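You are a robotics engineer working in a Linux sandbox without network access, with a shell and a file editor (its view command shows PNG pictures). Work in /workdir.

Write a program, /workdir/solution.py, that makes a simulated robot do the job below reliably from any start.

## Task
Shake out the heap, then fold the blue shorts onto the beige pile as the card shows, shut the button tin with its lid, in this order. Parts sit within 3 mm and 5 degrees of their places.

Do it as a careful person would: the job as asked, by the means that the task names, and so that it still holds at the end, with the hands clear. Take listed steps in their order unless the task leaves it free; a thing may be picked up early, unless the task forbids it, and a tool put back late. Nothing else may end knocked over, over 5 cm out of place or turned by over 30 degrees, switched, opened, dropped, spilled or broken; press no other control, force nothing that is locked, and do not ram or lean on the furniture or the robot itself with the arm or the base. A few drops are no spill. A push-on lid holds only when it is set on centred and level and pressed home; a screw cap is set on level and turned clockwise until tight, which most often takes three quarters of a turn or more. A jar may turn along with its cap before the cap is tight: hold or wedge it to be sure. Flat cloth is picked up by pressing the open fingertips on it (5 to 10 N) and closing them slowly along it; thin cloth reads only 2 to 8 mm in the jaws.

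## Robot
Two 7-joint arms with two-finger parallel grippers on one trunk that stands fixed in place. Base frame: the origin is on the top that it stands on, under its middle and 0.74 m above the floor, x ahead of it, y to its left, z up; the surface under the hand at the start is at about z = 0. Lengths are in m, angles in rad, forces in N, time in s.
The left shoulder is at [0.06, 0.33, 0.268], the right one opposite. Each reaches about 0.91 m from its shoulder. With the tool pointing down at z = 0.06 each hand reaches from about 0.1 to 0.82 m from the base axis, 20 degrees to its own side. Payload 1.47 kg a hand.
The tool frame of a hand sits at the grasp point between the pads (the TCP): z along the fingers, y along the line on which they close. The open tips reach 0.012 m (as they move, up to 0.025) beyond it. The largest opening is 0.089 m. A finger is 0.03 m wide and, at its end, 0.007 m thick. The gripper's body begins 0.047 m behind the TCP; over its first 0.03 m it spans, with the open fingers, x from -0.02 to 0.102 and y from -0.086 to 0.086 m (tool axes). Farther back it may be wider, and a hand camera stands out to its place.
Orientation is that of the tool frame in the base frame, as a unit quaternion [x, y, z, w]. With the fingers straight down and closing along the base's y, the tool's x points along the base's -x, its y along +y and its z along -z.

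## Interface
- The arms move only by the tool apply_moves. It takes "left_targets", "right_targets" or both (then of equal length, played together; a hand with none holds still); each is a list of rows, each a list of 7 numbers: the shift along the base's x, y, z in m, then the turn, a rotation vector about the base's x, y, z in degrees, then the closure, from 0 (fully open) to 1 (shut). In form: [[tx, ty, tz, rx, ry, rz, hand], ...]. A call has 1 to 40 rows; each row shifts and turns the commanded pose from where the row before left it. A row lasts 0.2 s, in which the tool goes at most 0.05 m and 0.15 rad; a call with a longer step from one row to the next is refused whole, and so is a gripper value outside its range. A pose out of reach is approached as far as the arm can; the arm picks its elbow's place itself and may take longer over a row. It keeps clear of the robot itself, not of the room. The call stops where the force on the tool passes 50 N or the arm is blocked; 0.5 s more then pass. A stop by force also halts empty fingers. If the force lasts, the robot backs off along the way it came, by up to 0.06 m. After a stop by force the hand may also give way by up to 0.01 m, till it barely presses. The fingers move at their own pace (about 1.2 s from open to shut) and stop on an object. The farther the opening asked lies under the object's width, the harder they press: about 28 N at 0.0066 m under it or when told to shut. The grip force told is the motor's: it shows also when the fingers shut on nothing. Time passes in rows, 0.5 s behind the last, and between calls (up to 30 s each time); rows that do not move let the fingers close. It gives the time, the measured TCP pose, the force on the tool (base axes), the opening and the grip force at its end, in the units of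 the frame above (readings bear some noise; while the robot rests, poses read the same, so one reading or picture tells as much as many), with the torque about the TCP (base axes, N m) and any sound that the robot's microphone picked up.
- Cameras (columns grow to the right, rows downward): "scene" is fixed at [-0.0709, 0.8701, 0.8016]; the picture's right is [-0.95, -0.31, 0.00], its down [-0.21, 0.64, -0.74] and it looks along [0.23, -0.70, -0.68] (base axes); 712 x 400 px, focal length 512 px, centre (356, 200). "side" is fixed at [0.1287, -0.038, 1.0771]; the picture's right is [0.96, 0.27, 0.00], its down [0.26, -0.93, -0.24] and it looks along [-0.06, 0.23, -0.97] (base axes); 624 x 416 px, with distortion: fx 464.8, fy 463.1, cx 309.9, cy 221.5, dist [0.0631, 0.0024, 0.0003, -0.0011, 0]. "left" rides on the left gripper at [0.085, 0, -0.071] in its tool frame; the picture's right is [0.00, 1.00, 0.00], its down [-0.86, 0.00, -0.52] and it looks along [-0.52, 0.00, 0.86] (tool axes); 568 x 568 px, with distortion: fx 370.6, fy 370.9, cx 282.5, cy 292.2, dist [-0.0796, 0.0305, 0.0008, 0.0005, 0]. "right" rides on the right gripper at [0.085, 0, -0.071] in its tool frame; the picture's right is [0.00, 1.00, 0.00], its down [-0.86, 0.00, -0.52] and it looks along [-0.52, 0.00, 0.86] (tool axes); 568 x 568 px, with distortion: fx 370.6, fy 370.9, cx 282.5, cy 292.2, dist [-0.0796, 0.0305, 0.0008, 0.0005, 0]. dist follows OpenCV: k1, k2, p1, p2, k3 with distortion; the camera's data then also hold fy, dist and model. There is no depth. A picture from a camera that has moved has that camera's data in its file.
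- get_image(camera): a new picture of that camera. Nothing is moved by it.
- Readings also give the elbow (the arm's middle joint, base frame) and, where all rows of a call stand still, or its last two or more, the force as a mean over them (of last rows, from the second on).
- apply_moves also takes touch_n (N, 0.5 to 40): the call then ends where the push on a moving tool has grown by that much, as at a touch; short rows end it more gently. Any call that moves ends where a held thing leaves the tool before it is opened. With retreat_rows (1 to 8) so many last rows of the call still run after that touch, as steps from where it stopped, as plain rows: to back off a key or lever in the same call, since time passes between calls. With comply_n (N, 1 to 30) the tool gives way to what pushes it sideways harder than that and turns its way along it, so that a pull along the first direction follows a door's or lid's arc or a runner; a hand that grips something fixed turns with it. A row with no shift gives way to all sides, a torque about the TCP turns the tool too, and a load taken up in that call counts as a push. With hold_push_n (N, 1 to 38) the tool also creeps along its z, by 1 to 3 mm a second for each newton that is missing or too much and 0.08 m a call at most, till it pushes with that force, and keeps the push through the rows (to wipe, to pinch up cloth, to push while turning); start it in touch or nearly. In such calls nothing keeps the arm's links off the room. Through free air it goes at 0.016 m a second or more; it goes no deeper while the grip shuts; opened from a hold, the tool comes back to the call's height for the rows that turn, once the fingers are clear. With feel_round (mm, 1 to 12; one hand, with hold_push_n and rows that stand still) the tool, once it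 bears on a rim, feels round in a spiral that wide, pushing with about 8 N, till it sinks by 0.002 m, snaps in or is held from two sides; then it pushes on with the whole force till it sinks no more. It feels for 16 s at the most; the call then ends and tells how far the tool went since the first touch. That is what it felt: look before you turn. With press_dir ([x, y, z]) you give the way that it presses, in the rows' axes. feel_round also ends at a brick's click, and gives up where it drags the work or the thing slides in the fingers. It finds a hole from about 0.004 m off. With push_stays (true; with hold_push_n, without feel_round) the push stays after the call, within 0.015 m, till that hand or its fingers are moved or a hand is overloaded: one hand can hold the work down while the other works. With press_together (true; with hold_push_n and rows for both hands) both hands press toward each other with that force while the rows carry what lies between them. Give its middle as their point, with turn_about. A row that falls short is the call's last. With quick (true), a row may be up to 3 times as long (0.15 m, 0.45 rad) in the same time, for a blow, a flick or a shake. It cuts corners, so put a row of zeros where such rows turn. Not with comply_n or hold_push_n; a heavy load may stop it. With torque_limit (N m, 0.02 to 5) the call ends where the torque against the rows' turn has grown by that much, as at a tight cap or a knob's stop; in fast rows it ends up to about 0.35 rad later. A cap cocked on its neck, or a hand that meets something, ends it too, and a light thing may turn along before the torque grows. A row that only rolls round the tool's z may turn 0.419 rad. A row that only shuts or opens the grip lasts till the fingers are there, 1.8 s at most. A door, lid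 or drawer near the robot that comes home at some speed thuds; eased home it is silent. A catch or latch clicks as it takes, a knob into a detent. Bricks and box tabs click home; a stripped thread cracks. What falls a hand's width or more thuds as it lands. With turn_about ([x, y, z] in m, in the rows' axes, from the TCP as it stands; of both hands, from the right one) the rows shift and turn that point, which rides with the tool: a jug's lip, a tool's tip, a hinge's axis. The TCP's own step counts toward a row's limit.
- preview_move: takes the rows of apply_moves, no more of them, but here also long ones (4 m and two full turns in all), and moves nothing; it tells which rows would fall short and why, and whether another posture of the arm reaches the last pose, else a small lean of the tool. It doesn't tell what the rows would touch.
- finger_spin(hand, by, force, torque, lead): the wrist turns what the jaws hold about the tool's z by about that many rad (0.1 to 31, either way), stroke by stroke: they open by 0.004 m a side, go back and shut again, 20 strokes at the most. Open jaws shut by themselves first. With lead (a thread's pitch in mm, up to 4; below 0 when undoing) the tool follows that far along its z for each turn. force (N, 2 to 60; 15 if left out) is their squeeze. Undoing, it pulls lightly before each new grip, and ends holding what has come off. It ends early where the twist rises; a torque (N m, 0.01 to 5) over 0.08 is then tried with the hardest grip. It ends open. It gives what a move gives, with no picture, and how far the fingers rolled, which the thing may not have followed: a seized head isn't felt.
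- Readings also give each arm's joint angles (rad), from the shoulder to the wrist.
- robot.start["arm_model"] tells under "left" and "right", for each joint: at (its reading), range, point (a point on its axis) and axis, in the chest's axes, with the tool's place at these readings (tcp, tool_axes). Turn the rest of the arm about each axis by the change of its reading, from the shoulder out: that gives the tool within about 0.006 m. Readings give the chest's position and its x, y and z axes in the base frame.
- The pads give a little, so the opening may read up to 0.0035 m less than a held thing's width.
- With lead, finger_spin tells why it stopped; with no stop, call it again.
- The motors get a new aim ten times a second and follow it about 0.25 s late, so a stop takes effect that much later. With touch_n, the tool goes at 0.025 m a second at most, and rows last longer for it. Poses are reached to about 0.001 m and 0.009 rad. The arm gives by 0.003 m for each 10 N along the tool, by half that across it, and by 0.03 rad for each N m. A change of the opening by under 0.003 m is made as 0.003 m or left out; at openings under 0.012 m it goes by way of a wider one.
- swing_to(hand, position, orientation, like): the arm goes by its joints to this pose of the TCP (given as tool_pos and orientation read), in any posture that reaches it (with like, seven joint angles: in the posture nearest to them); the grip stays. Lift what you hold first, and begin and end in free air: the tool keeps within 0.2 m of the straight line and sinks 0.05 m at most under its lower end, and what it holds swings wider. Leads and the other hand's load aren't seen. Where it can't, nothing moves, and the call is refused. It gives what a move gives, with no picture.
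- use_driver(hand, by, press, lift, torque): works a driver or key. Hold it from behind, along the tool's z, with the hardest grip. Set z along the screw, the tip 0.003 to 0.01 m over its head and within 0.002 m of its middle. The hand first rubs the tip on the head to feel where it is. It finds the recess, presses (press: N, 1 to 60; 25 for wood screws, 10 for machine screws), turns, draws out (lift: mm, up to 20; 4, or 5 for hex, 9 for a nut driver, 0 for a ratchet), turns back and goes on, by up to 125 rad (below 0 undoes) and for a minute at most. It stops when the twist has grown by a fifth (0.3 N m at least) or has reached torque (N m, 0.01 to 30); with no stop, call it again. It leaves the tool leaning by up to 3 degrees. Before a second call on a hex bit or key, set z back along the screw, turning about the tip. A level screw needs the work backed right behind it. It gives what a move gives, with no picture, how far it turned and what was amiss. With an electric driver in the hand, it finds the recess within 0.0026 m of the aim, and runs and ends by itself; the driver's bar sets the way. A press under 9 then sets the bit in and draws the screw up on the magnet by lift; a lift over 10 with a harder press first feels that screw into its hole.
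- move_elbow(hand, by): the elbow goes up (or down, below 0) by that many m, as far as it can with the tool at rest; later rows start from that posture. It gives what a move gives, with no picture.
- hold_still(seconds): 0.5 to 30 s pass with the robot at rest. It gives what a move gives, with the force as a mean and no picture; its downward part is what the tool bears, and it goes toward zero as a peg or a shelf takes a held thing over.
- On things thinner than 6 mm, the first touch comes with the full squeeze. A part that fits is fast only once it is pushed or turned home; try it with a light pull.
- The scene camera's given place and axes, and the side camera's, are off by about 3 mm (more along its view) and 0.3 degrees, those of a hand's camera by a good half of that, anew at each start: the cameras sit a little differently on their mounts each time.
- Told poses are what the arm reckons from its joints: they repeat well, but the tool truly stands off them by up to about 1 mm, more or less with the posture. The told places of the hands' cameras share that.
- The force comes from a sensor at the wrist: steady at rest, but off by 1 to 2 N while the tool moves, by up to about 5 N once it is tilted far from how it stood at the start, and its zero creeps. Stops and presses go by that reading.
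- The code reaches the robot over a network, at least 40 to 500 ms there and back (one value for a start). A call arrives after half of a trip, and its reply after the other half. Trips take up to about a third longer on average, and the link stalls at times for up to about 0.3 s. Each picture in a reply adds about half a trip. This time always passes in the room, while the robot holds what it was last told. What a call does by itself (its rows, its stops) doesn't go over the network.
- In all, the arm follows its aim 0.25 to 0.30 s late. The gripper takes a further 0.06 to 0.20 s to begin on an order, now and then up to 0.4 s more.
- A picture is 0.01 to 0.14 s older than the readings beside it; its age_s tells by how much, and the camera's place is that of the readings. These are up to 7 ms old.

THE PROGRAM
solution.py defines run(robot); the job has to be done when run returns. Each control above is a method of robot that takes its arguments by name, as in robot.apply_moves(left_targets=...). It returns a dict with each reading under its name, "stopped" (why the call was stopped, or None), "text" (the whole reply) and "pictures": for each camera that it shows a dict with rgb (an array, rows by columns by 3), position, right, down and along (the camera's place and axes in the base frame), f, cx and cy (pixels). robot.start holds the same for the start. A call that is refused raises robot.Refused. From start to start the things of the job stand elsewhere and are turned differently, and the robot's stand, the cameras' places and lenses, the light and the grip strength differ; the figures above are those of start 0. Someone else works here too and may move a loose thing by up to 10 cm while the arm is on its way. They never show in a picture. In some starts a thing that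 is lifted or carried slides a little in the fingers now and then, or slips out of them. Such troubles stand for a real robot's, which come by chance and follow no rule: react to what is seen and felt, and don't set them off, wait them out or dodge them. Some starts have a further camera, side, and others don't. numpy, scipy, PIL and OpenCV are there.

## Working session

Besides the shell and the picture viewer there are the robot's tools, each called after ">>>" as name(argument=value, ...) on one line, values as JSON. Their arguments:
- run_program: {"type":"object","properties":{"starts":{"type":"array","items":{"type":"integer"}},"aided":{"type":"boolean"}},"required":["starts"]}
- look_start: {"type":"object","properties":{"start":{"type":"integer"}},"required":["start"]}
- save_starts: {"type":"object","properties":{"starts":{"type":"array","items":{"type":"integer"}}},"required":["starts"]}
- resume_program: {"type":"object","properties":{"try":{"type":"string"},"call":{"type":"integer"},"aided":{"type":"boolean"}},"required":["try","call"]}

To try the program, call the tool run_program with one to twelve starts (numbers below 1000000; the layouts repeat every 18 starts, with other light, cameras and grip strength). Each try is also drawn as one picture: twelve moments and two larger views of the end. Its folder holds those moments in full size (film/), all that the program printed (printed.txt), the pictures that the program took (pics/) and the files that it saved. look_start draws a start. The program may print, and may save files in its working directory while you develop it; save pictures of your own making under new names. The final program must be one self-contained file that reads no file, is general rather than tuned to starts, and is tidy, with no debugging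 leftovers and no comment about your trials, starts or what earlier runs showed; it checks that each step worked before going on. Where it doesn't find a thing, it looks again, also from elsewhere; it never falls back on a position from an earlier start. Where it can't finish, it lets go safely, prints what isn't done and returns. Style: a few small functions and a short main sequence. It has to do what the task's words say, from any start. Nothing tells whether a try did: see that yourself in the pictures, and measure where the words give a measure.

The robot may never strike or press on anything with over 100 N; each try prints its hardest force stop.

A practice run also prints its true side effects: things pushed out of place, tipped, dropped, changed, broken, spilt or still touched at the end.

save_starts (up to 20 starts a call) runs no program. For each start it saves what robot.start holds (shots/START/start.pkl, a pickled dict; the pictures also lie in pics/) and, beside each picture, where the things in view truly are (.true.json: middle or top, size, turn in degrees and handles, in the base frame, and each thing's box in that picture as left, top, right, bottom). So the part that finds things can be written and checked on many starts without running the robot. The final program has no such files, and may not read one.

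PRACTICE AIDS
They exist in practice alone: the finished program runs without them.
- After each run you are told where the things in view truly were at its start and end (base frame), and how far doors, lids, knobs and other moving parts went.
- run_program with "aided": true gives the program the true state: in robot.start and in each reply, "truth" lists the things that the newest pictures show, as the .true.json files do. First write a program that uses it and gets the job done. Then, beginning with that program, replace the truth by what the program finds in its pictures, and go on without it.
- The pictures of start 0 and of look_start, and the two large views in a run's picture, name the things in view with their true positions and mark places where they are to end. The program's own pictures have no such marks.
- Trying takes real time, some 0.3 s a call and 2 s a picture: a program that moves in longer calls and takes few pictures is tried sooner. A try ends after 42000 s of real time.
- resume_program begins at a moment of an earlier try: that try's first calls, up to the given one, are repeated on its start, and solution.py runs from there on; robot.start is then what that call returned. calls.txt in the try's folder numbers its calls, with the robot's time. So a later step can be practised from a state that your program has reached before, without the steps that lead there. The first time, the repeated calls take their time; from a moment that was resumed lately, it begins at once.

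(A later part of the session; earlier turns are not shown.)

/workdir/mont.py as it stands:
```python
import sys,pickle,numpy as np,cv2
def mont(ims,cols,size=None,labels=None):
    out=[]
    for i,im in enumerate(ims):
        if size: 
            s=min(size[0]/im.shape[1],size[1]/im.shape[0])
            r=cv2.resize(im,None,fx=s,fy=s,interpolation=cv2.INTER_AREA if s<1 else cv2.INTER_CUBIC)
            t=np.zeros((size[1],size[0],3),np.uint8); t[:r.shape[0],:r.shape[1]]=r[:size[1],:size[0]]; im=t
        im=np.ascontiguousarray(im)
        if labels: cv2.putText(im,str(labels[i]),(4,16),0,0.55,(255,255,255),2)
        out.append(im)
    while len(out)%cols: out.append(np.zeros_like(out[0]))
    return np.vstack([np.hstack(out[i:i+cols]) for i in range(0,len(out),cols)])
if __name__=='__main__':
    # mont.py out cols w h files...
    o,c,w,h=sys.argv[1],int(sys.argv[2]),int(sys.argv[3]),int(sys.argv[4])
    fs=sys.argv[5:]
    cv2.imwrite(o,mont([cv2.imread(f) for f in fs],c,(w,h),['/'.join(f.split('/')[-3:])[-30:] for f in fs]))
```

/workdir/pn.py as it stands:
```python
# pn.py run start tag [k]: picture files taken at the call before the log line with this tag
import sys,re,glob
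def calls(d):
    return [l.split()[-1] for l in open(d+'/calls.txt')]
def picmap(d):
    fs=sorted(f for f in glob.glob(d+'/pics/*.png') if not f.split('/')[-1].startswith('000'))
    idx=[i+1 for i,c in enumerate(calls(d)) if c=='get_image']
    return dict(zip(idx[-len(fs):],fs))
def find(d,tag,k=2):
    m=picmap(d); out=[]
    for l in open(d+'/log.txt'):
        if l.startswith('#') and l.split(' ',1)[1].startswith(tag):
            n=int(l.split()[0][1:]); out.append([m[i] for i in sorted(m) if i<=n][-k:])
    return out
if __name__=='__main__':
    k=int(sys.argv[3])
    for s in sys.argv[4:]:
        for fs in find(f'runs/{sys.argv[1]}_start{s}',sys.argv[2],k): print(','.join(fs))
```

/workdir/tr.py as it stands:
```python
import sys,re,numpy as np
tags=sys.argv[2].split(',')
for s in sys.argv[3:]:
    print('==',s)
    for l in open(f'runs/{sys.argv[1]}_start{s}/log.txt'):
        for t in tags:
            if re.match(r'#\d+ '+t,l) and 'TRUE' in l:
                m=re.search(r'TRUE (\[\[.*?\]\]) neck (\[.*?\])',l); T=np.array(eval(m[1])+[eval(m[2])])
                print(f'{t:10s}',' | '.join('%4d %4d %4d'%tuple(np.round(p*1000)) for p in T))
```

```bash
cd /workdir; cat dry.py; cat mock.py; cat fake.py; cat tips.py; cat lib.py; cat kin.py | head -80; nproc
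```

```text
import sys,numpy as np
from mock import Mock
src=open('main.py').read()+open('dev.py').read()+"VARIANTS={}\n"+open('fake.py').read()+"REAL=False\n"
G={}; exec(src,G)
yp=float(sys.argv[1]); ang=float(sys.argv[2])
G['find_pile']=lambda pic: G['Frame'](np.array([0.31,yp])-G['Frame']([0,0],ang).at(0.131,0.158),ang)
G['P'].update(eval(sys.argv[3]) if len(sys.argv)>3 else {})
G['run'](Mock(0))
"""kinematic dry run: checks row limits, reach and joint ranges"""
import sys,pickle,json,runpy,numpy as np,cv2
from scipy.spatial.transform import Rotation as Rot
import kin
class Refused(Exception): pass
class Mock:
    Refused=Refused
    def __init__(s,n,truth=None):
        s.start=pickle.load(open(f'shots/{n}/start.pkl','rb')); s.n=n; s.t=0
        s.q={h:np.array(s.start[h+'_joint angles']) for h in('left','right')}
        s.p={h:np.array(s.start[h+'_tool_pos']) for h in s.q}; s.r={h:Rot.from_quat(s.start[h+'_orientation']) for h in s.q}; s.g={h:0 for h in s.q}
        s.truth=truth; s.poly=np.array([[0.2,-0.05],[0.38,-0.08],[0.36,0.18],[0.22,0.2]])
    def reply(s,warn=''):
        d={'stopped':None,'text':warn,'time':s.t,'pictures':{}}
        for h in s.q:
            d.update({h+'_tool_pos':s.p[h].tolist(),h+'_orientation':s.r[h].as_quat().tolist(),h+'_gripper_width':max(0.089*(1-s.g[h]),0.004),h+'_ft_force':[0,0,0],h+'_joint angles':s.q[h].tolist()})
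        return d
    def swing_to(s,hand,position,orientation,like):
        s.p[hand]=np.array(position); s.r[hand]=Rot.from_quat(orientation); s.q[hand],e=kin.ik(hand,s.p[hand],s.r[hand],like); s.t+=3.5
        return s.reply()
    def apply_moves(s,left_targets=None,right_targets=None,quick=False,**kw):
        warn={}; T={h:t for h,t in(('left',left_targets),('right',right_targets)) if t}
        n=len(next(iter(T.values()))); assert n<=40 and all(len(t)==n for t in T.values())
        assert not(quick and 'hold_push_n' in kw)
        for i in range(n):
            for h,t in T.items():
                r=np.array(t[i]); k=3 if quick else 1
                assert np.linalg.norm(r[:3])<=0.05*k+1e-9 and np.radians(np.linalg.norm(r[3:6]))<=0.15*k+1e-9 and 0<=r[6]<=1,r
                s.p[h]=s.p[h]+r[:3]; s.r[h]=Rot.from_rotvec(r[3:6],degrees=True)*s.r[h]; s.g[h]=r[6]
                if np.abs(r[:6]).max()>1e-9:
                    q0=s.q[h].copy()
                    s.q[h],e=kin.ik(h,s.p[h],s.r[h],q0)
                    if e>0.02: warn[h]=f'REACH {h} {e:.2f} at {np.round(s.p[h],2)} q{np.round(s.q[h],1)}'
            d=s.clear()
            if d[0]<0.0: warn['c']=f'CLOSE {d[0]:.3f} {d[1]}'
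        s.t+=0.2*n+0.8
        return s.reply(' '.join(warn.values()))
    def balls(s,h):
        p,R,P=kin.fk(h,s.q[h],True); B=[]
        for a,b,r,nm in((P[0]-[0,0,0.25],P[1],0.065,'base'),(P[1],P[3],0.06,'upper'),(P[3],P[4],0.055,'fore'),(P[4],p-0.247*R[:,2],0.055,'wrist'),(p-0.247*R[:,2],p-0.07*R[:,2],0.045,'hand'),(p+R@[0.03,0,-0.08],p+R@[0.09,0,-0.07],0.02,'cam'),(p-0.05*R[:,2],p+0.015*R[:,2],0.02,'finger')):
            B+=[(a+(b-a)*t,r,nm) for t in np.linspace(0,1,5)]
        return B
    def clear(s):
        a,b=s.balls('left'),s.balls('right')
        D=np.linalg.norm(np.array([x[0] for x in a])[:,None]-np.array([x[0] for x in b])[None],axis=2)-np.array([x[1] for x in a])[:,None]-np.array([x[1] for x in b])[None]
        i,j=np.unravel_index(D.argmin(),D.shape); return D.min(),(a[i][2],b[j][2])
    def get_image(s,camera):
        s.t+=0.35; p=dict(s.start['pictures'][camera])
        if camera in s.q:
            R=s.r[camera]; p.update(position=s.p[camera]+R.apply([0.085,0,-0.071]),right=R.apply([0,1,0]),down=R.apply([-0.857,0,-0.515]),along=R.apply([-0.515,0,0.857]))
            from lib import proj
            im=np.full((568,568,3),(160,90,40),np.uint8)
            o='left' if camera=='right' else 'right'
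            P=np.c_[s.poly,np.zeros(len(s.poly))]
            if s.p[o][2]>0.65: P=s.p[o]+np.array([[0,0,0],[0.1,0,-0.3],[0,0,-0.6],[-0.1,0,-0.3]])
            cv2.fillPoly(im,[np.clip(proj(p,P),-2000,2000).astype(np.int32)],(90,105,130)); p['rgb']=im
        out={'pictures':{camera:p},'text':'taken','stopped':None}
        if s.truth: out['truth']=s.truth(s)
        return out
    def hold_still(s,seconds): s.t+=seconds; return s.reply()


# ======== kinematic rehearsal: no cloth is touched
STAGE = {"n": 0}
_survey = survey


def survey(arms, pile, y, thickness=0.005, hands=HANDS):
    arms.move({h: overhead(h, 0.32, y + 0.17 * SIDE[h]) if len(hands) > 1 else overhead(h, 0.25, y, 0.56) for h in hands}, speed=0.08)
    STAGE["n"] += 1
    if STAGE["n"] == 1:
        return np.hypot(GX - 0.28, (GY - 0.08) * 0.8) < 0.1
    if STAGE["n"] == 2 and P.get("fail"):
        P["fail"] = 0; STAGE["n"] = 1
        return np.hypot(GX - 0.28, (GY - 0.08) * 0.8) < 0.1
    if STAGE["n"] in (2, 3):
        return Frame([0.185, y], 0).mask(np.vstack([HALF, HALF[::-1] * [1, -1]])) & (GX < 0.51)
    return Frame([0.185, y - 0.1], 0).mask(HALF) & (GX < 0.51)


def lower_edge(pic, empty):
    return np.full(GX.shape, 0.06)


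def lowest_tip(pics, empties):
    return np.array([HANG_AT[0] + P.get("dx", 0), HANG_AT[1] + P.get("dy", 0), 0.055])


AID = False
CAP = 999
Arms.width = lambda self, hand: 0.003
_goal = Arms.goal


def goal(self, hand, **k):
    s = _goal(self, hand, **k)
    if REAL and s[1] > -0.15 and s[1] < 0.27 and 0.13 < s[0] < 0.45:
        s[2] = max(s[2], 0.17 if s[0] > 0.2 or s[1] > -0.1 else 0)
    return s


Arms.goal = goal
_move = Arms.move


def move(self, *legs, **k):
    k.pop("hold_push_n", None); k.pop("touch_n", None)
    return _move(self, *legs, **k)


Arms.move = move
REAL = True
import sys,re,glob,numpy as np
from lib import loadpic
from pn import picmap
def cases(run,starts=None):
    for d in sorted(glob.glob(f'runs/{run}_start*')):
        if starts and d.split('start')[1] not in starts: continue
        m=picmap(d); first=None
        for l in open(d+'/log.txt'):
            if re.match(r'#\d+ hang',l) and first is None: first=int(l.split()[0][1:])
            if re.match(r'#\d+ tip',l):
                n=int(l.split()[0][1:]); T=np.array(eval(re.search(r'TRUE (\[\[.*?\]\])',l)[1]))
                yield d,n,[m[i] for i in sorted(m) if i<=n][-3:],[m[i] for i in sorted(m) if i<first][-3:][::-1],T
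                first=None
import pickle,json,glob,numpy as np,cv2
from mont import mont
def proj(p,P):
    P=np.asarray(P,float); d=P-np.asarray(p['position'])
    x=d@np.asarray(p['right']);y=d@np.asarray(p['down']);z=d@np.asarray(p['along'])
    z=np.where(z<1e-3,1e-3,z)
    x=x/z;y=y/z
    if 'dist' in p:
        k1,k2,p1,p2,k3=p['dist']; r=np.minimum(x*x+y*y,4); s=1+k1*r+k2*r*r+k3*r**3
        x,y=x*s+2*p1*x*y+p2*(r+2*x*x), y*s+p1*(r+2*y*y)+2*p2*x*y
    return np.stack([p['cx']+p['f']*x,p['cy']+p.get('fy',p['f'])*y],-1)
def ortho(p,x0,x1,y0,y1,res=0.001,z=0.0):
    # picture: up = +x, left = +y
    xs=np.arange(x1,x0,-res); ys=np.arange(y1,y0,-res)
    X,Y=np.meshgrid(xs,ys,indexing='ij')
    uv=proj(p,np.stack([X,Y,np.full_like(X,z)],-1)).astype(np.float32)
    return cv2.remap(p['rgb'],uv[...,0],uv[...,1],cv2.INTER_CUBIC)
def loadpic(f):
    p=json.load(open(f[:-4]+'.json')); p['rgb']=cv2.imread(f)[:,:,::-1].copy(); return p
def starts(n=18): return [pickle.load(open(f'shots/{i}/start.pkl','rb')) for i in range(n)]
import pickle,numpy as np
from scipy.spatial.transform import Rotation as Rot
from scipy.optimize import least_squares
from base import down
S0=pickle.load(open('shots/0/start.pkl','rb')); M=S0['arm_model']; CH=np.array(S0['chest position'])
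def fk(h,q,allp=False):
    m=M[h]; R=np.eye(3); t=np.zeros(3); pts=[]
    for i in range(7):
        p=np.array(m['point'][i]); pts.append(R@p+t+CH)
        Ri=Rot.from_rotvec(np.array(m['axis'][i])*(q[i]-m['at'][i])).as_matrix()
        t=t+R@(p-Ri@p); R=R@Ri
    pos=R@np.array(m['tcp'])+t+CH; Rt=R@np.array(m['tool_axes']).T
    return (pos,Rt,np.array(pts)) if allp else (pos,Rt)
def ik(h,pos,rot,q0,w=0.01):
    rg=np.array(M[h]['range']); q0=np.clip(np.array(q0,float),rg[:,0]+.01,rg[:,1]-.01)
    def f(q):
        p,R=fk(h,q); return np.r_[(p-pos)*5,Rot.from_matrix(R@rot.as_matrix().T).as_rotvec(),w*0.3*(q-q0),0.01*(q[2])]
    r=least_squares(f,q0,bounds=(rg[:,0],rg[:,1])); return r.x,np.linalg.norm(r.fun[:6])
2
```

```bash
cd /workdir; python3 fin.py 018 0 1 2 4 8 9 11 17 2>&1 | tail -3; ls runs | tail -15; ls start0/pics; cat shots/0/pics/000_side.true.json | head -c 2500
```

```text
016_start5
016_start8
017_start4
018_start0
018_start1
018_start11
018_start13
018_start17
018_start2
018_start3
018_start4
018_start5
018_start6
018_start8
018_start9
000_left.json
000_left.png
000_right.json
000_right.png
000_scene.json
000_scene.png
000_side.json
000_side.png
{"time_s": 0.0, "things": [{"name": "blue shorts", "centre": [0.283, 0.048, 0.029], "corners": [[0.189, -0.01, 0.029], [0.385, -0.102, 0.038], [0.335, 0.183, 0.011], [0.184, 0.184, 0.003]], "top_z": 0.088, "own_corners": [[0.33, 0.019, 0.001], [0.309, 0.113, 0.001], [0.295, 0.149, 0.036], [0.327, 0.046, 0.003]], "lies_open": 0.2, "neck": [0.265, 0.134, 0.042], "box": [338, 248, 438, 403]}, {"name": "red button tin", "centre": [0.3, 0.502, 0.018], "size": [0.048, 0.048, 0.036], "yaw": 54.0, "tilt": 0, "foot_top_z": [0.0, 0.036], "box": [425, 126, 449, 150]}, {"name": "button tin lid", "centre": [0.396, 0.44, 0.016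], "size": [0.055, 0.055, 0.016], "yaw": 83.0, "tilt": 0, "foot_top_z": [0.008, 0.025], "box": [458, 159, 484, 183]}, {"name": "lid mat", "centre": [0.396, 0.44, 0.004], "size": [0.085, 0.085, 0.008], "yaw": 83.0, "tilt": 0, "foot_top_z": [0.0, 0.008], "box": [447, 151, 492, 195]}]}
```

View /workdir/v/a.png

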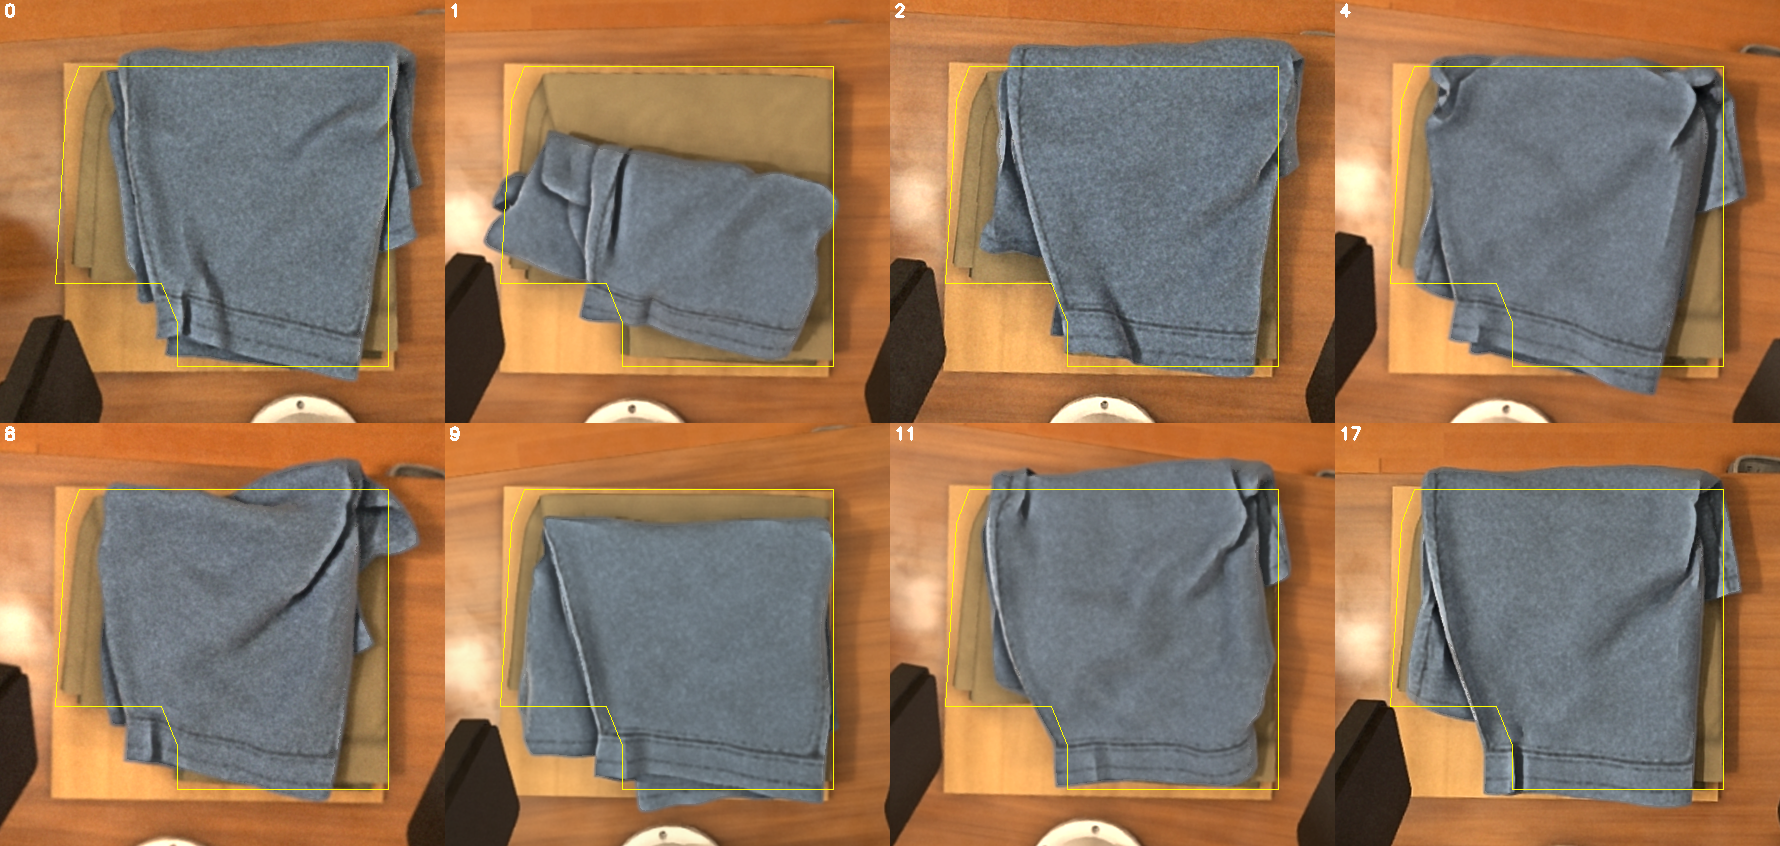

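View /workdir/start0/pics/000_side.png

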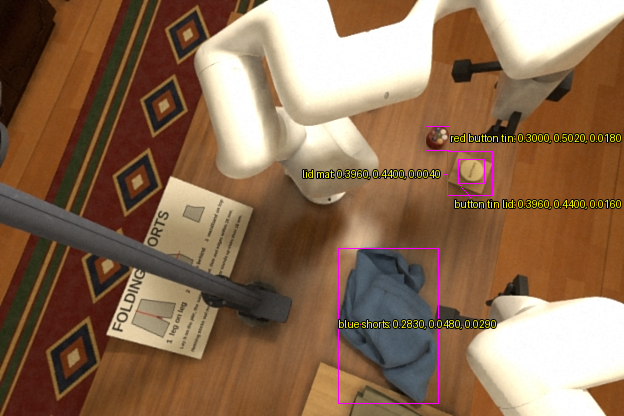

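```bash
cd /workdir; grep -H -E "^(HELD|MISSED)" runs/018*/log.txt | sed 's/runs.018_//; s/.log.txt//'; for s in 1 9; do head -1 runs/018_start$s/log.txt | cut -c1-220; done; python3 tr.py 018 "open,doubled,scooped,over pile,done" 9 1; grep -E "stretched" runs/018*/log.txt | sed 's/TRUE.*//' | cut -c1-220
```

```text
start0:HELD S1 bottom H 0.09 top H 0.101
start1:HELD S1 bottom H 0.113 top H 0.026
start11:HELD S2 bottom H 0.096 top H 0.063
start17:HELD S3 bottom H 0.045 top H 0.094
start2:HELD S2 bottom H 0.111 top H 0.085
start4:MISSED X2 bottom H 0.006 top H 0.061
start4:HELD S1 bottom H 0.034 top H 0.081
start8:MISSED S1 bottom H 0.03 top H 0.061
start8:MISSED S3 bottom H 0.026 top H 0.054
start8:HELD X1 bottom H 0.07 top H 0.09
start9:HELD X2 bottom H 0.077 top H 0.08
0.355 {'spread': (0.88,0.78),'late': 1,'first': True,'lift1': 0.16,'brush': 0.015,'left': ['S1','S2','X1'],'right': 'X0','hold': 50,'swing': True,'lid': False,'cloth': True}
0.3189 {'spread': (0.86,0.86),'late': 1,'first': True,'lift1': 0.16,'brush': 0.03,'left': ['X2','X1','S1'],'right': 'X0','hold': 50,'swing': False,'lid': False,'cloth': True}
== 9
open        605 -343   72 |  513  170 -146 |  205   98    3 |  193 -250   35 |  209  -94    1
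open        491 -316 -136 |  509  170 -146 |  205   98    3 |  196 -250   39 |  210  -94    1
doubled     544  175 -178 |  494  181 -151 |  205   99    2 |  233  105   35 |  210  -65   22
scooped     559  211 -108 |  517  221  -89 |  234  123    3 |  265  132   31 |  231  -37   23
over pile   309 -271  112 |  287 -241  138 |  248 -333   96 |  220 -313  150 |  203 -476  123
done        235 -248   45 |  224 -220   40 |  156 -315   34 |  198 -294   72 |  150 -471   63
== 1
open        605 -314   52 |  525  166 -237 |  262  156    7 |  214 -200   50 |  232  -39    2
open        497 -317 -116 |  511  167 -238 |  262  156    7 |  216 -198   52 |  232  -39    2
doubled     531   27 -208 |  507  168 -239 |  264  153    8 |  285  173   23 |  235  -12   23
scooped     543   46 -195 |  515  228 -143 |  297  166   10 |  307  165   43 |  262    4   28
over pile   329 -268   53 |  314 -203   44 |  262 -314  130 |  212 -325  165 |  193 -479  151
done        335 -276   48 |  329 -213   45 |  234 -301   43 |  216 -302   64 |  185 -482   45
runs/018_start0/log.txt:#81 stretched wider=0.011961634920258762 spots={'left': array([0.245    ,0.1869482]),'right': array([0.245     ,0.02581691])} 
runs/018_start1/log.txt:#83 stretched wider=0.03612827478533991 spots={'left': array([0.19049246,0.19590997]),'right': array([0.17549246,0.02107291])} 
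runs/018_start11/log.txt:#67 stretched wider=0.01603825408458953 spots={'left': array([0.245     ,0.20660161]),'right': array([0.245    ,0.0489942])} 
runs/018_start17/log.txt:#67 stretched wider=0.014395614748766853 spots={'left': array([0.245     ,0.20687216]),'right': array([0.245     ,0.05558893])} 
runs/018_start2/log.txt:#119 stretched wider=0.006706295466531202 spots={'left': array([0.245     ,0.19070466]),'right': array([0.245    ,0.0261118])} 
runs/018_start3/log.txt:  #80 t108.5 r3113 | l [0.361,0.207,0.143] w77.7 F[0.3,0.3,0.3] OFF [-0.033,0.181,-0.034] 0.16 q[1.14,-1.28,-1.64,2.82,-0.4,0.68,1.73] | r [0.41,-0.053,0.779] w3.7 F[0.5,-1.7,-2.0] OFF [0.0,0.0,-0
runs/018_start4/log.txt:#74 stretched wider=0.01880094509712118 spots={'left': array([0.245     ,0.20124658]),'right': array([0.262     ,0.03264295])} 
runs/018_start5/log.txt:  #72 t136.4 r3729 | l [0.43,-0.015,0.232] w2.7 F[-1.5,0.1,-0.8] OFF [0.1,-0.232,-0.388] 1.04 q[2.06,-1.02,-1.5,2.5,-0.14,0.22,2.03] | r [0.346,-0.088,0.773] w3.3 F[0.6,0.1,-2.4] OFF [0.016,0.191,
runs/018_start5/log.txt:  #75 t139.2 r3800 | l [0.413,-0.002,0.25] w2.7 F[-1.3,-0.1,-0.5] OFF [-0.192,-0.218,0.18] 1.00 q[1.94,-0.94,-1.37,2.53,-0.12,0.3,2.09] | r [0.344,-0.089,0.77] w3.3 F[0.7,0.0,-2.4] OFF [-0.261,0.1
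runs/018_start5/log.txt:  #78 t142.6 r3880 | r [0.344,-0.089,0.77] w18.0 F[1.0,0.1,-0.3] OFF [0.0,-0.0,-0.2] 0.44 q[2.75,-0.24,-1.19,0.43,2.44,-1.39,-1.08] right hand out of reach,approached as far as the arm can: row 1 
runs/018_start5/log.txt:  #79 t144.6 r3922 | r [0.342,-0.088,0.767] w88.8 F[1.1,-0.3,0.1] OFF [0.124,-0.04,0.312] 1.90 q[2.75,-0.25,-1.18,0.43,2.44,-1.4,-1.09] right hand out of reach,approached as far as the arm can: ro
runs/018_start8/log.txt:#81 stretched wider=0.005074763927037181 spots={'left': array([0.262     ,0.19779775]),'right': array([0.245     ,0.04879414])} 
runs/018_start9/log.txt:#67 stretched wider=-0.0007950313965349384 spots={'left': array([0.24635308,0.24644671]),'right': array([0.24885308,0.02819146])} 
```

```bash
cd /workdir; python3 dual.py "(0.1,0.56,-0.36,0.38)" 0.0013 3 $(python3 pn.py 018 doubled 2 9 1 0 17 4 11); python3 -c "
import cv2;print(cv2.imread('v/a.png').shape)"
```

```text
(708, 1710, 3)
```

View /workdir/v/a.png

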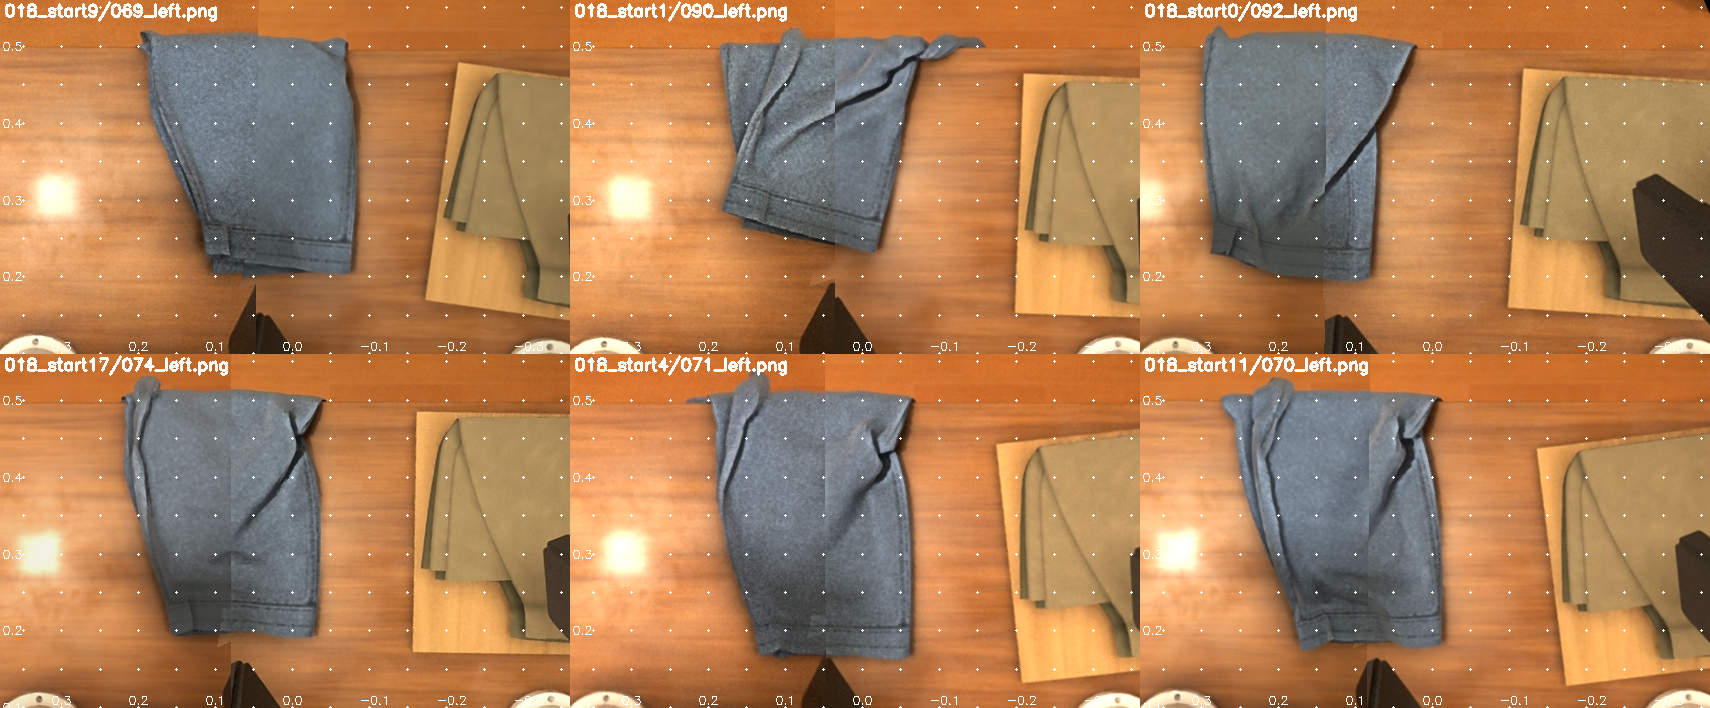

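```bash
cd /workdir; F=$(python3 pn.py 018 scooped 2 4 8 9 | cut -d, -f1); echo $F; python3 mont.py v/a.png 3 480 480 $F
```

```text
runs/018_start4/pics/077_left.png runs/018_start4/pics/085_left.png runs/018_start8/pics/077_left.png runs/018_start8/pics/085_left.png runs/018_start8/pics/093_left.png runs/018_start9/pics/076_left.png
```

View /workdir/v/a.png

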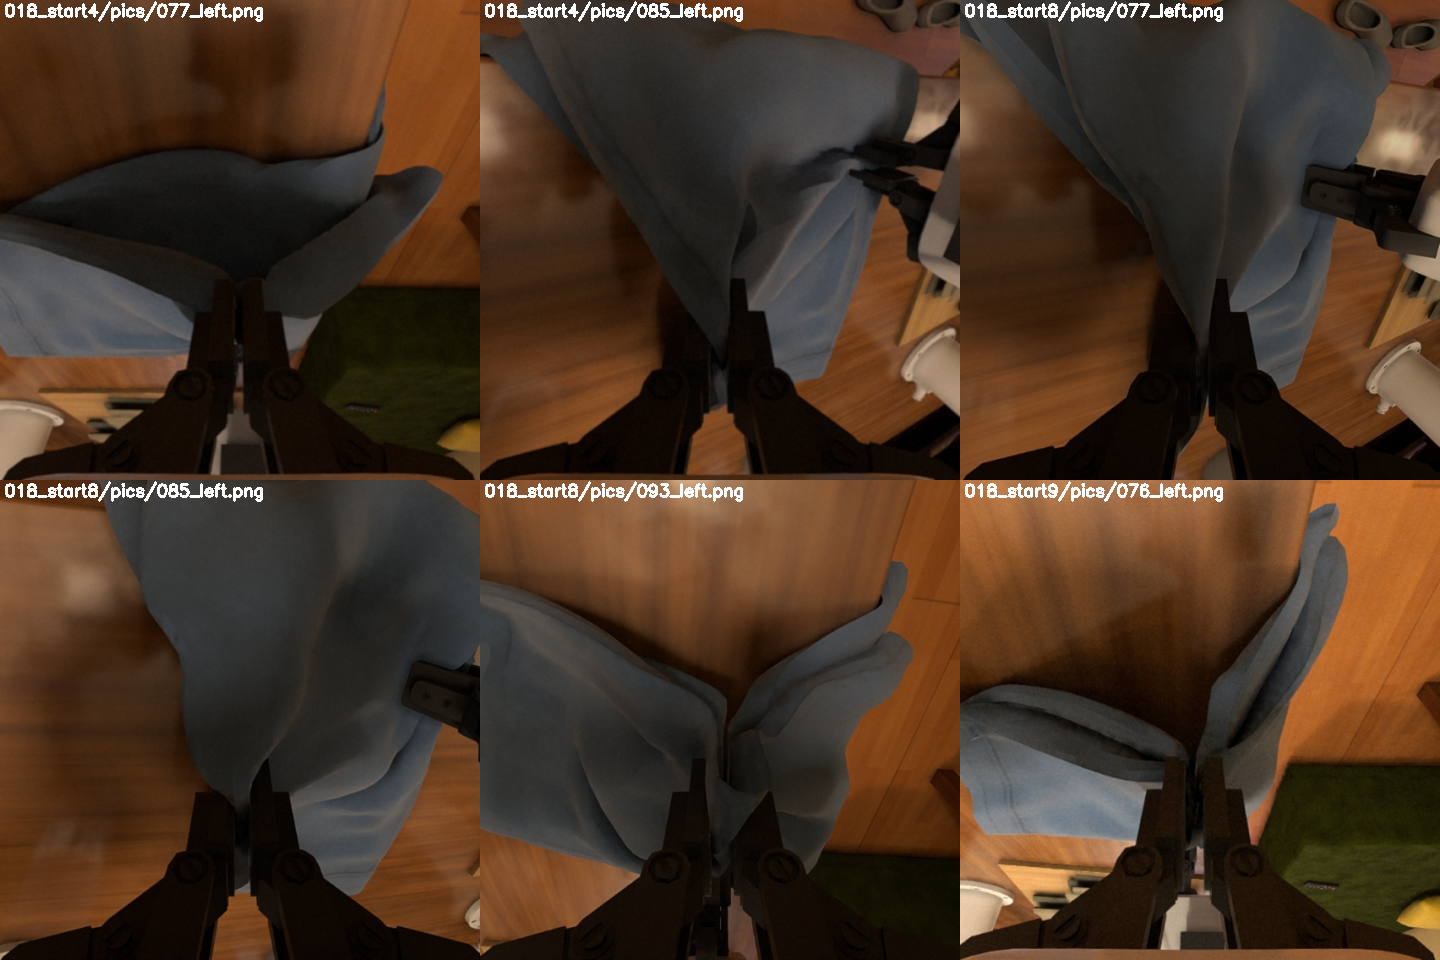

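```bash
cd /workdir; ls -la old | head -40; grep -h -A1 -E "^def " old/*.py | grep -E '"""|^def' | sort | uniq | head -80; ls runs | cut -d_ -f1 | uniq -c | tr '\n' ' '
```

```text
total 112
drwxr-xr-x 2 agent agent  4096 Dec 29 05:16 .
drwxr-xr-x 8 agent agent  4096 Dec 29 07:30 ..
-rw-r--r-- 1 agent agent  2037 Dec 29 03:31 band.py
-rw-r--r-- 1 agent agent  7870 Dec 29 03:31 core.py
-rw-r--r-- 1 agent agent  1571 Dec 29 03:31 dbg.py
-rw-r--r-- 1 agent agent   893 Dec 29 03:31 dry.py
-rw-r--r-- 1 agent agent 13173 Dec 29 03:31 e.py
-rw-r--r-- 1 agent agent  2600 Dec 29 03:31 e_kin.py
-rw-r--r-- 1 agent agent  1823 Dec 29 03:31 e_lid.py
-rw-r--r-- 1 agent agent 25868 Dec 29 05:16 main012.py
-rw-r--r-- 1 agent agent 31122 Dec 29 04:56 sol012.py
    """Bring the lower hand up, and open the other once it is below."""
    """Frame and points of the shorts, which must lie open."""
    """Go from lowest tip to lowest tip until the hands have both outer hem corners, then lay the shorts open."""
    """Goal at which the hand's camera looks straight down on (x, y)."""
    """Goal at which the open hand points in at target from its own side, with its camera underneath."""
    """Grip the lowest tip with the free hand; tells how far it hung below the other."""
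    """Hang the shorts from one hand, shake them and find their lowest tip with the other hand's camera."""
    """Height of the lowest point of the cloth that hangs from top."""
    """Height of what cloth would lie on, over the grid."""
    """How far the cloth reaches to one side at some distance from the waist."""
    """Lay the right half on the left one, by its waist corner and its hip."""
    """Lift the doubled shorts by their fold line and draw them out on the pile, waistband on top."""
    """Map of the shorts from both hands, held over the table on either side of y."""
    """Of the yaws that are equal up to period, one that the wrist reaches, near to prefer."""
    """Pinch the shorts at a tip of their outline; tells which hand has them."""
    """Pixels of a hand's picture that its open fingers leave free."""
    """Points below the hand that look like cloth from all sides."""
    """Press the open fingertips on the cloth at the spots (hand: place, yaw) and close them along it."""
    """Shake the shorts by both outer hem corners and draw them out on the table, waist first."""
    """Share that the cloth has in common with an outline, on the table and down to upto."""
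    """The pile's frame, with the origin at the right end of its waistband."""
    """The point a finger's width above the lowest end of a hanging cloth."""
    """The point a little inside a tip of the outline, and the bearing from the tip into the cloth."""
    """Tool orientation for a state (x, y, z, yaw, lean x, lean y, opening), leaned further if out of reach."""
    """Where the shorts lie; each cell is taken from the nearest camera that sees it."""
    """left hand lies towards ang from mid; cameras outward"""
    """pinch at the fold line; the right hand has the straight edge"""
def _picture(self, camera):
def as_state(d):
def at_hem_corner(arms, holder, length, before):
def attitude(hand, state):
def band_scores(grey,mask,n=18):
def bearing(v):
def blue(pic):
def blue(pic, least):
def blueness(rgb):
def both_look(A, tag):
def cloth_map(pic, z=0.005):
def cloth_map(pics, pile, thickness=0.005):
def edge_at(points, down, side):
def find_lowest(arms, holder):
def find_pile(pic):
def fold_legs(arms, pile, y):
def fold_onto_pile(arms, pile, y):
def ground(pile):
def hand_over(arms, giver, length):
def hang_bottom(pic, top):
def hanging_cloth(pics, axis, step=0.004):
def heading(deg):
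def largest(mask):
def lay_open(arms, pile, length):
def lid_test(A):
def locate_pile(arms):
def log(*a):
def look_state(hand, x, y, z=0.40):
def lowest_tip(points):
def natural(hand, at, yaw, period=180, prefer=None):
def note(*args, **more):
def note(tag, arms=None, **k):
def open_shorts(arms, pile, y):
def overhead(hand, x, y, height=0.5):
def overlap(cloth, frame, outline, upto):
def pair(mid, z, d, ang):
def park(hand):
def pile_of(A):
def pinch(A, spots, gap=0.045, floor=0.004, force=6, also=None):
def pinch(arms, pile, spots, gap, thickness=0.006):
def plane(z):
def project(pic, points):
def r3(v):
def relay(arms, pile, shorts, y):
def release(A, hands, gap=0.05, to=None):
def run(robot):
def sample(pic, image, points):
def shake(hands, n=2, amp=0.09):
def shake(hands, times, depth=0.09):
def shake_out(arms, pile):
def side_view(hand, z=0.45):
def sideways(hand, target, back, z, turn=90, lean=40):
def survey(arms, pile, y, thickness=0.005):
      1 002       1 003       6 004      12 006       2 007       2 008       3 009       5 010       6 011      12 012       1 013       1 014       3 015       6 016       1 017      12 018 
```

```bash
cd /workdir; python3 tr.py 018 "laid held,open,leg held,doubled" 0 4 6 11 17 9 | cut -c1-100; for s in 0 4 6 11 17; do head -1 runs/018_start$s/log.txt | cut -c1-90; done
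```

```text
== 0
laid held   604 -248   88 |  606  328   42 |  215  260    7 |  169 -110   40 |  186   67    2
open        604 -249   88 |  513  271 -175 |  222  263    7 |  170 -108   40 |  188   68    2
open        512 -234 -119 |  502  269 -175 |  222  263    7 |  171 -108   40 |  188   68    2
leg held    561  237 -179 |  492  274 -174 |  220  242    5 |  231  224   32 |  199  106   23
doubled     541  228 -191 |  490  274 -175 |  222  242    5 |  234  275   23 |  200  107   24
== 4
laid held   603 -311   74 |  585  225   24 |  167  116    8 |  180 -251   26 |  173  -79    2
open        603 -311   73 |  507  205  -91 |  167  116    8 |  180 -251   26 |  173  -79    2
open        515 -312 -142 |  509  205  -91 |  167  116    8 |  180 -250   30 |  173  -79    2
leg held    571   55  -61 |  502  209  -90 |  167  110    8 |  182   86   30 |  169  -61   17
doubled     581  114  -94 |  500  209  -91 |  167  112    7 |  173  123   18 |  170  -57   18
== 6
laid held   599 -335   38 |  606  216   89 |  221  169    5 |  177 -190   42 |  184  -24    2
open        599 -334   38 |  501  172 -226 |  244  173    6 |  181 -183   38 |  197  -17    2
open        515 -353 -122 |  496  174 -226 |  245  172    6 |  188 -178   43 |  199  -18    2
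leg held    583  151 -171 |  495  177 -228 |  245  172    6 |  243  145   44 |  207    9   22
== 11
laid held   605 -308   74 |  619  264   21 |  175  165   12 |  185 -187   33 |  181  -25    2
open        606 -308   74 |  523  272 -146 |  183  171   12 |  185 -187   34 |  183  -22    2
open        519 -274 -149 |  515  272 -147 |  183  171   13 |  186 -187   35 |  183  -22    2
leg held    569  182 -110 |  516  273 -147 |  183  168   11 |  189  141   26 |  182   -9   15
doubled     563  190 -118 |  512  272 -147 |  182  170    8 |  180  164   25 |  182  -10   14
== 17
laid held   605 -288   71 |  589  285   20 |  198  153    3 |  188 -204   25 |  198  -38    2
open        605 -288   71 |  509  240 -118 |  202  157    4 |  188 -204   25 |  199  -37    2
open        506 -285 -125 |  508  240 -118 |  202  157    4 |  190 -204   26 |  199  -37    2
leg held    590  155 -120 |  497  237 -123 |  202  151    9 |  207  124   32 |  195  -21   18
doubled     573  177 -141 |  494  235 -125 |  202  154    5 |  202  154   26 |  195  -22   17
== 9
laid held   605 -342   72 |  608  219   30 |  203   95    3 |  193 -251   35 |  209  -95    1
open        605 -343   72 |  513  170 -146 |  205   98    3 |  193 -250   35 |  209  -94    1
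open        491 -316 -136 |  509  170 -146 |  205   98    3 |  196 -250   39 |  210  -94    1
leg held    566  170 -169 |  501  183 -150 |  205   98    3 |  226   66   22 |  210  -65   22
doubled     544  175 -178 |  494  181 -151 |  205   99    2 |  233  105   35 |  210  -65   22
0.3567 {'spread': (0.86,0.86),'late': 0,'first': False,'lift1': 0.16,'brush': 0.03,'left':
0.3272 {'spread': (0.88,0.78),'late': 0,'first': True,'lift1': 0.16,'brush': 0.03,'left': 
0.2741 {'spread': (0.86,0.86),'late': 0,'first': False,'lift1': 0.16,'brush': 0.015,'left'
0.3119 {'spread': (0.8,0.9),'late': 0,'first': True,'lift1': 0.16,'brush': 0.015,'left': [
0.3634 {'spread': (0.86,0.86),'late': 1,'first': True,'lift1': 0.16,'brush': 0.03,'left': 
```

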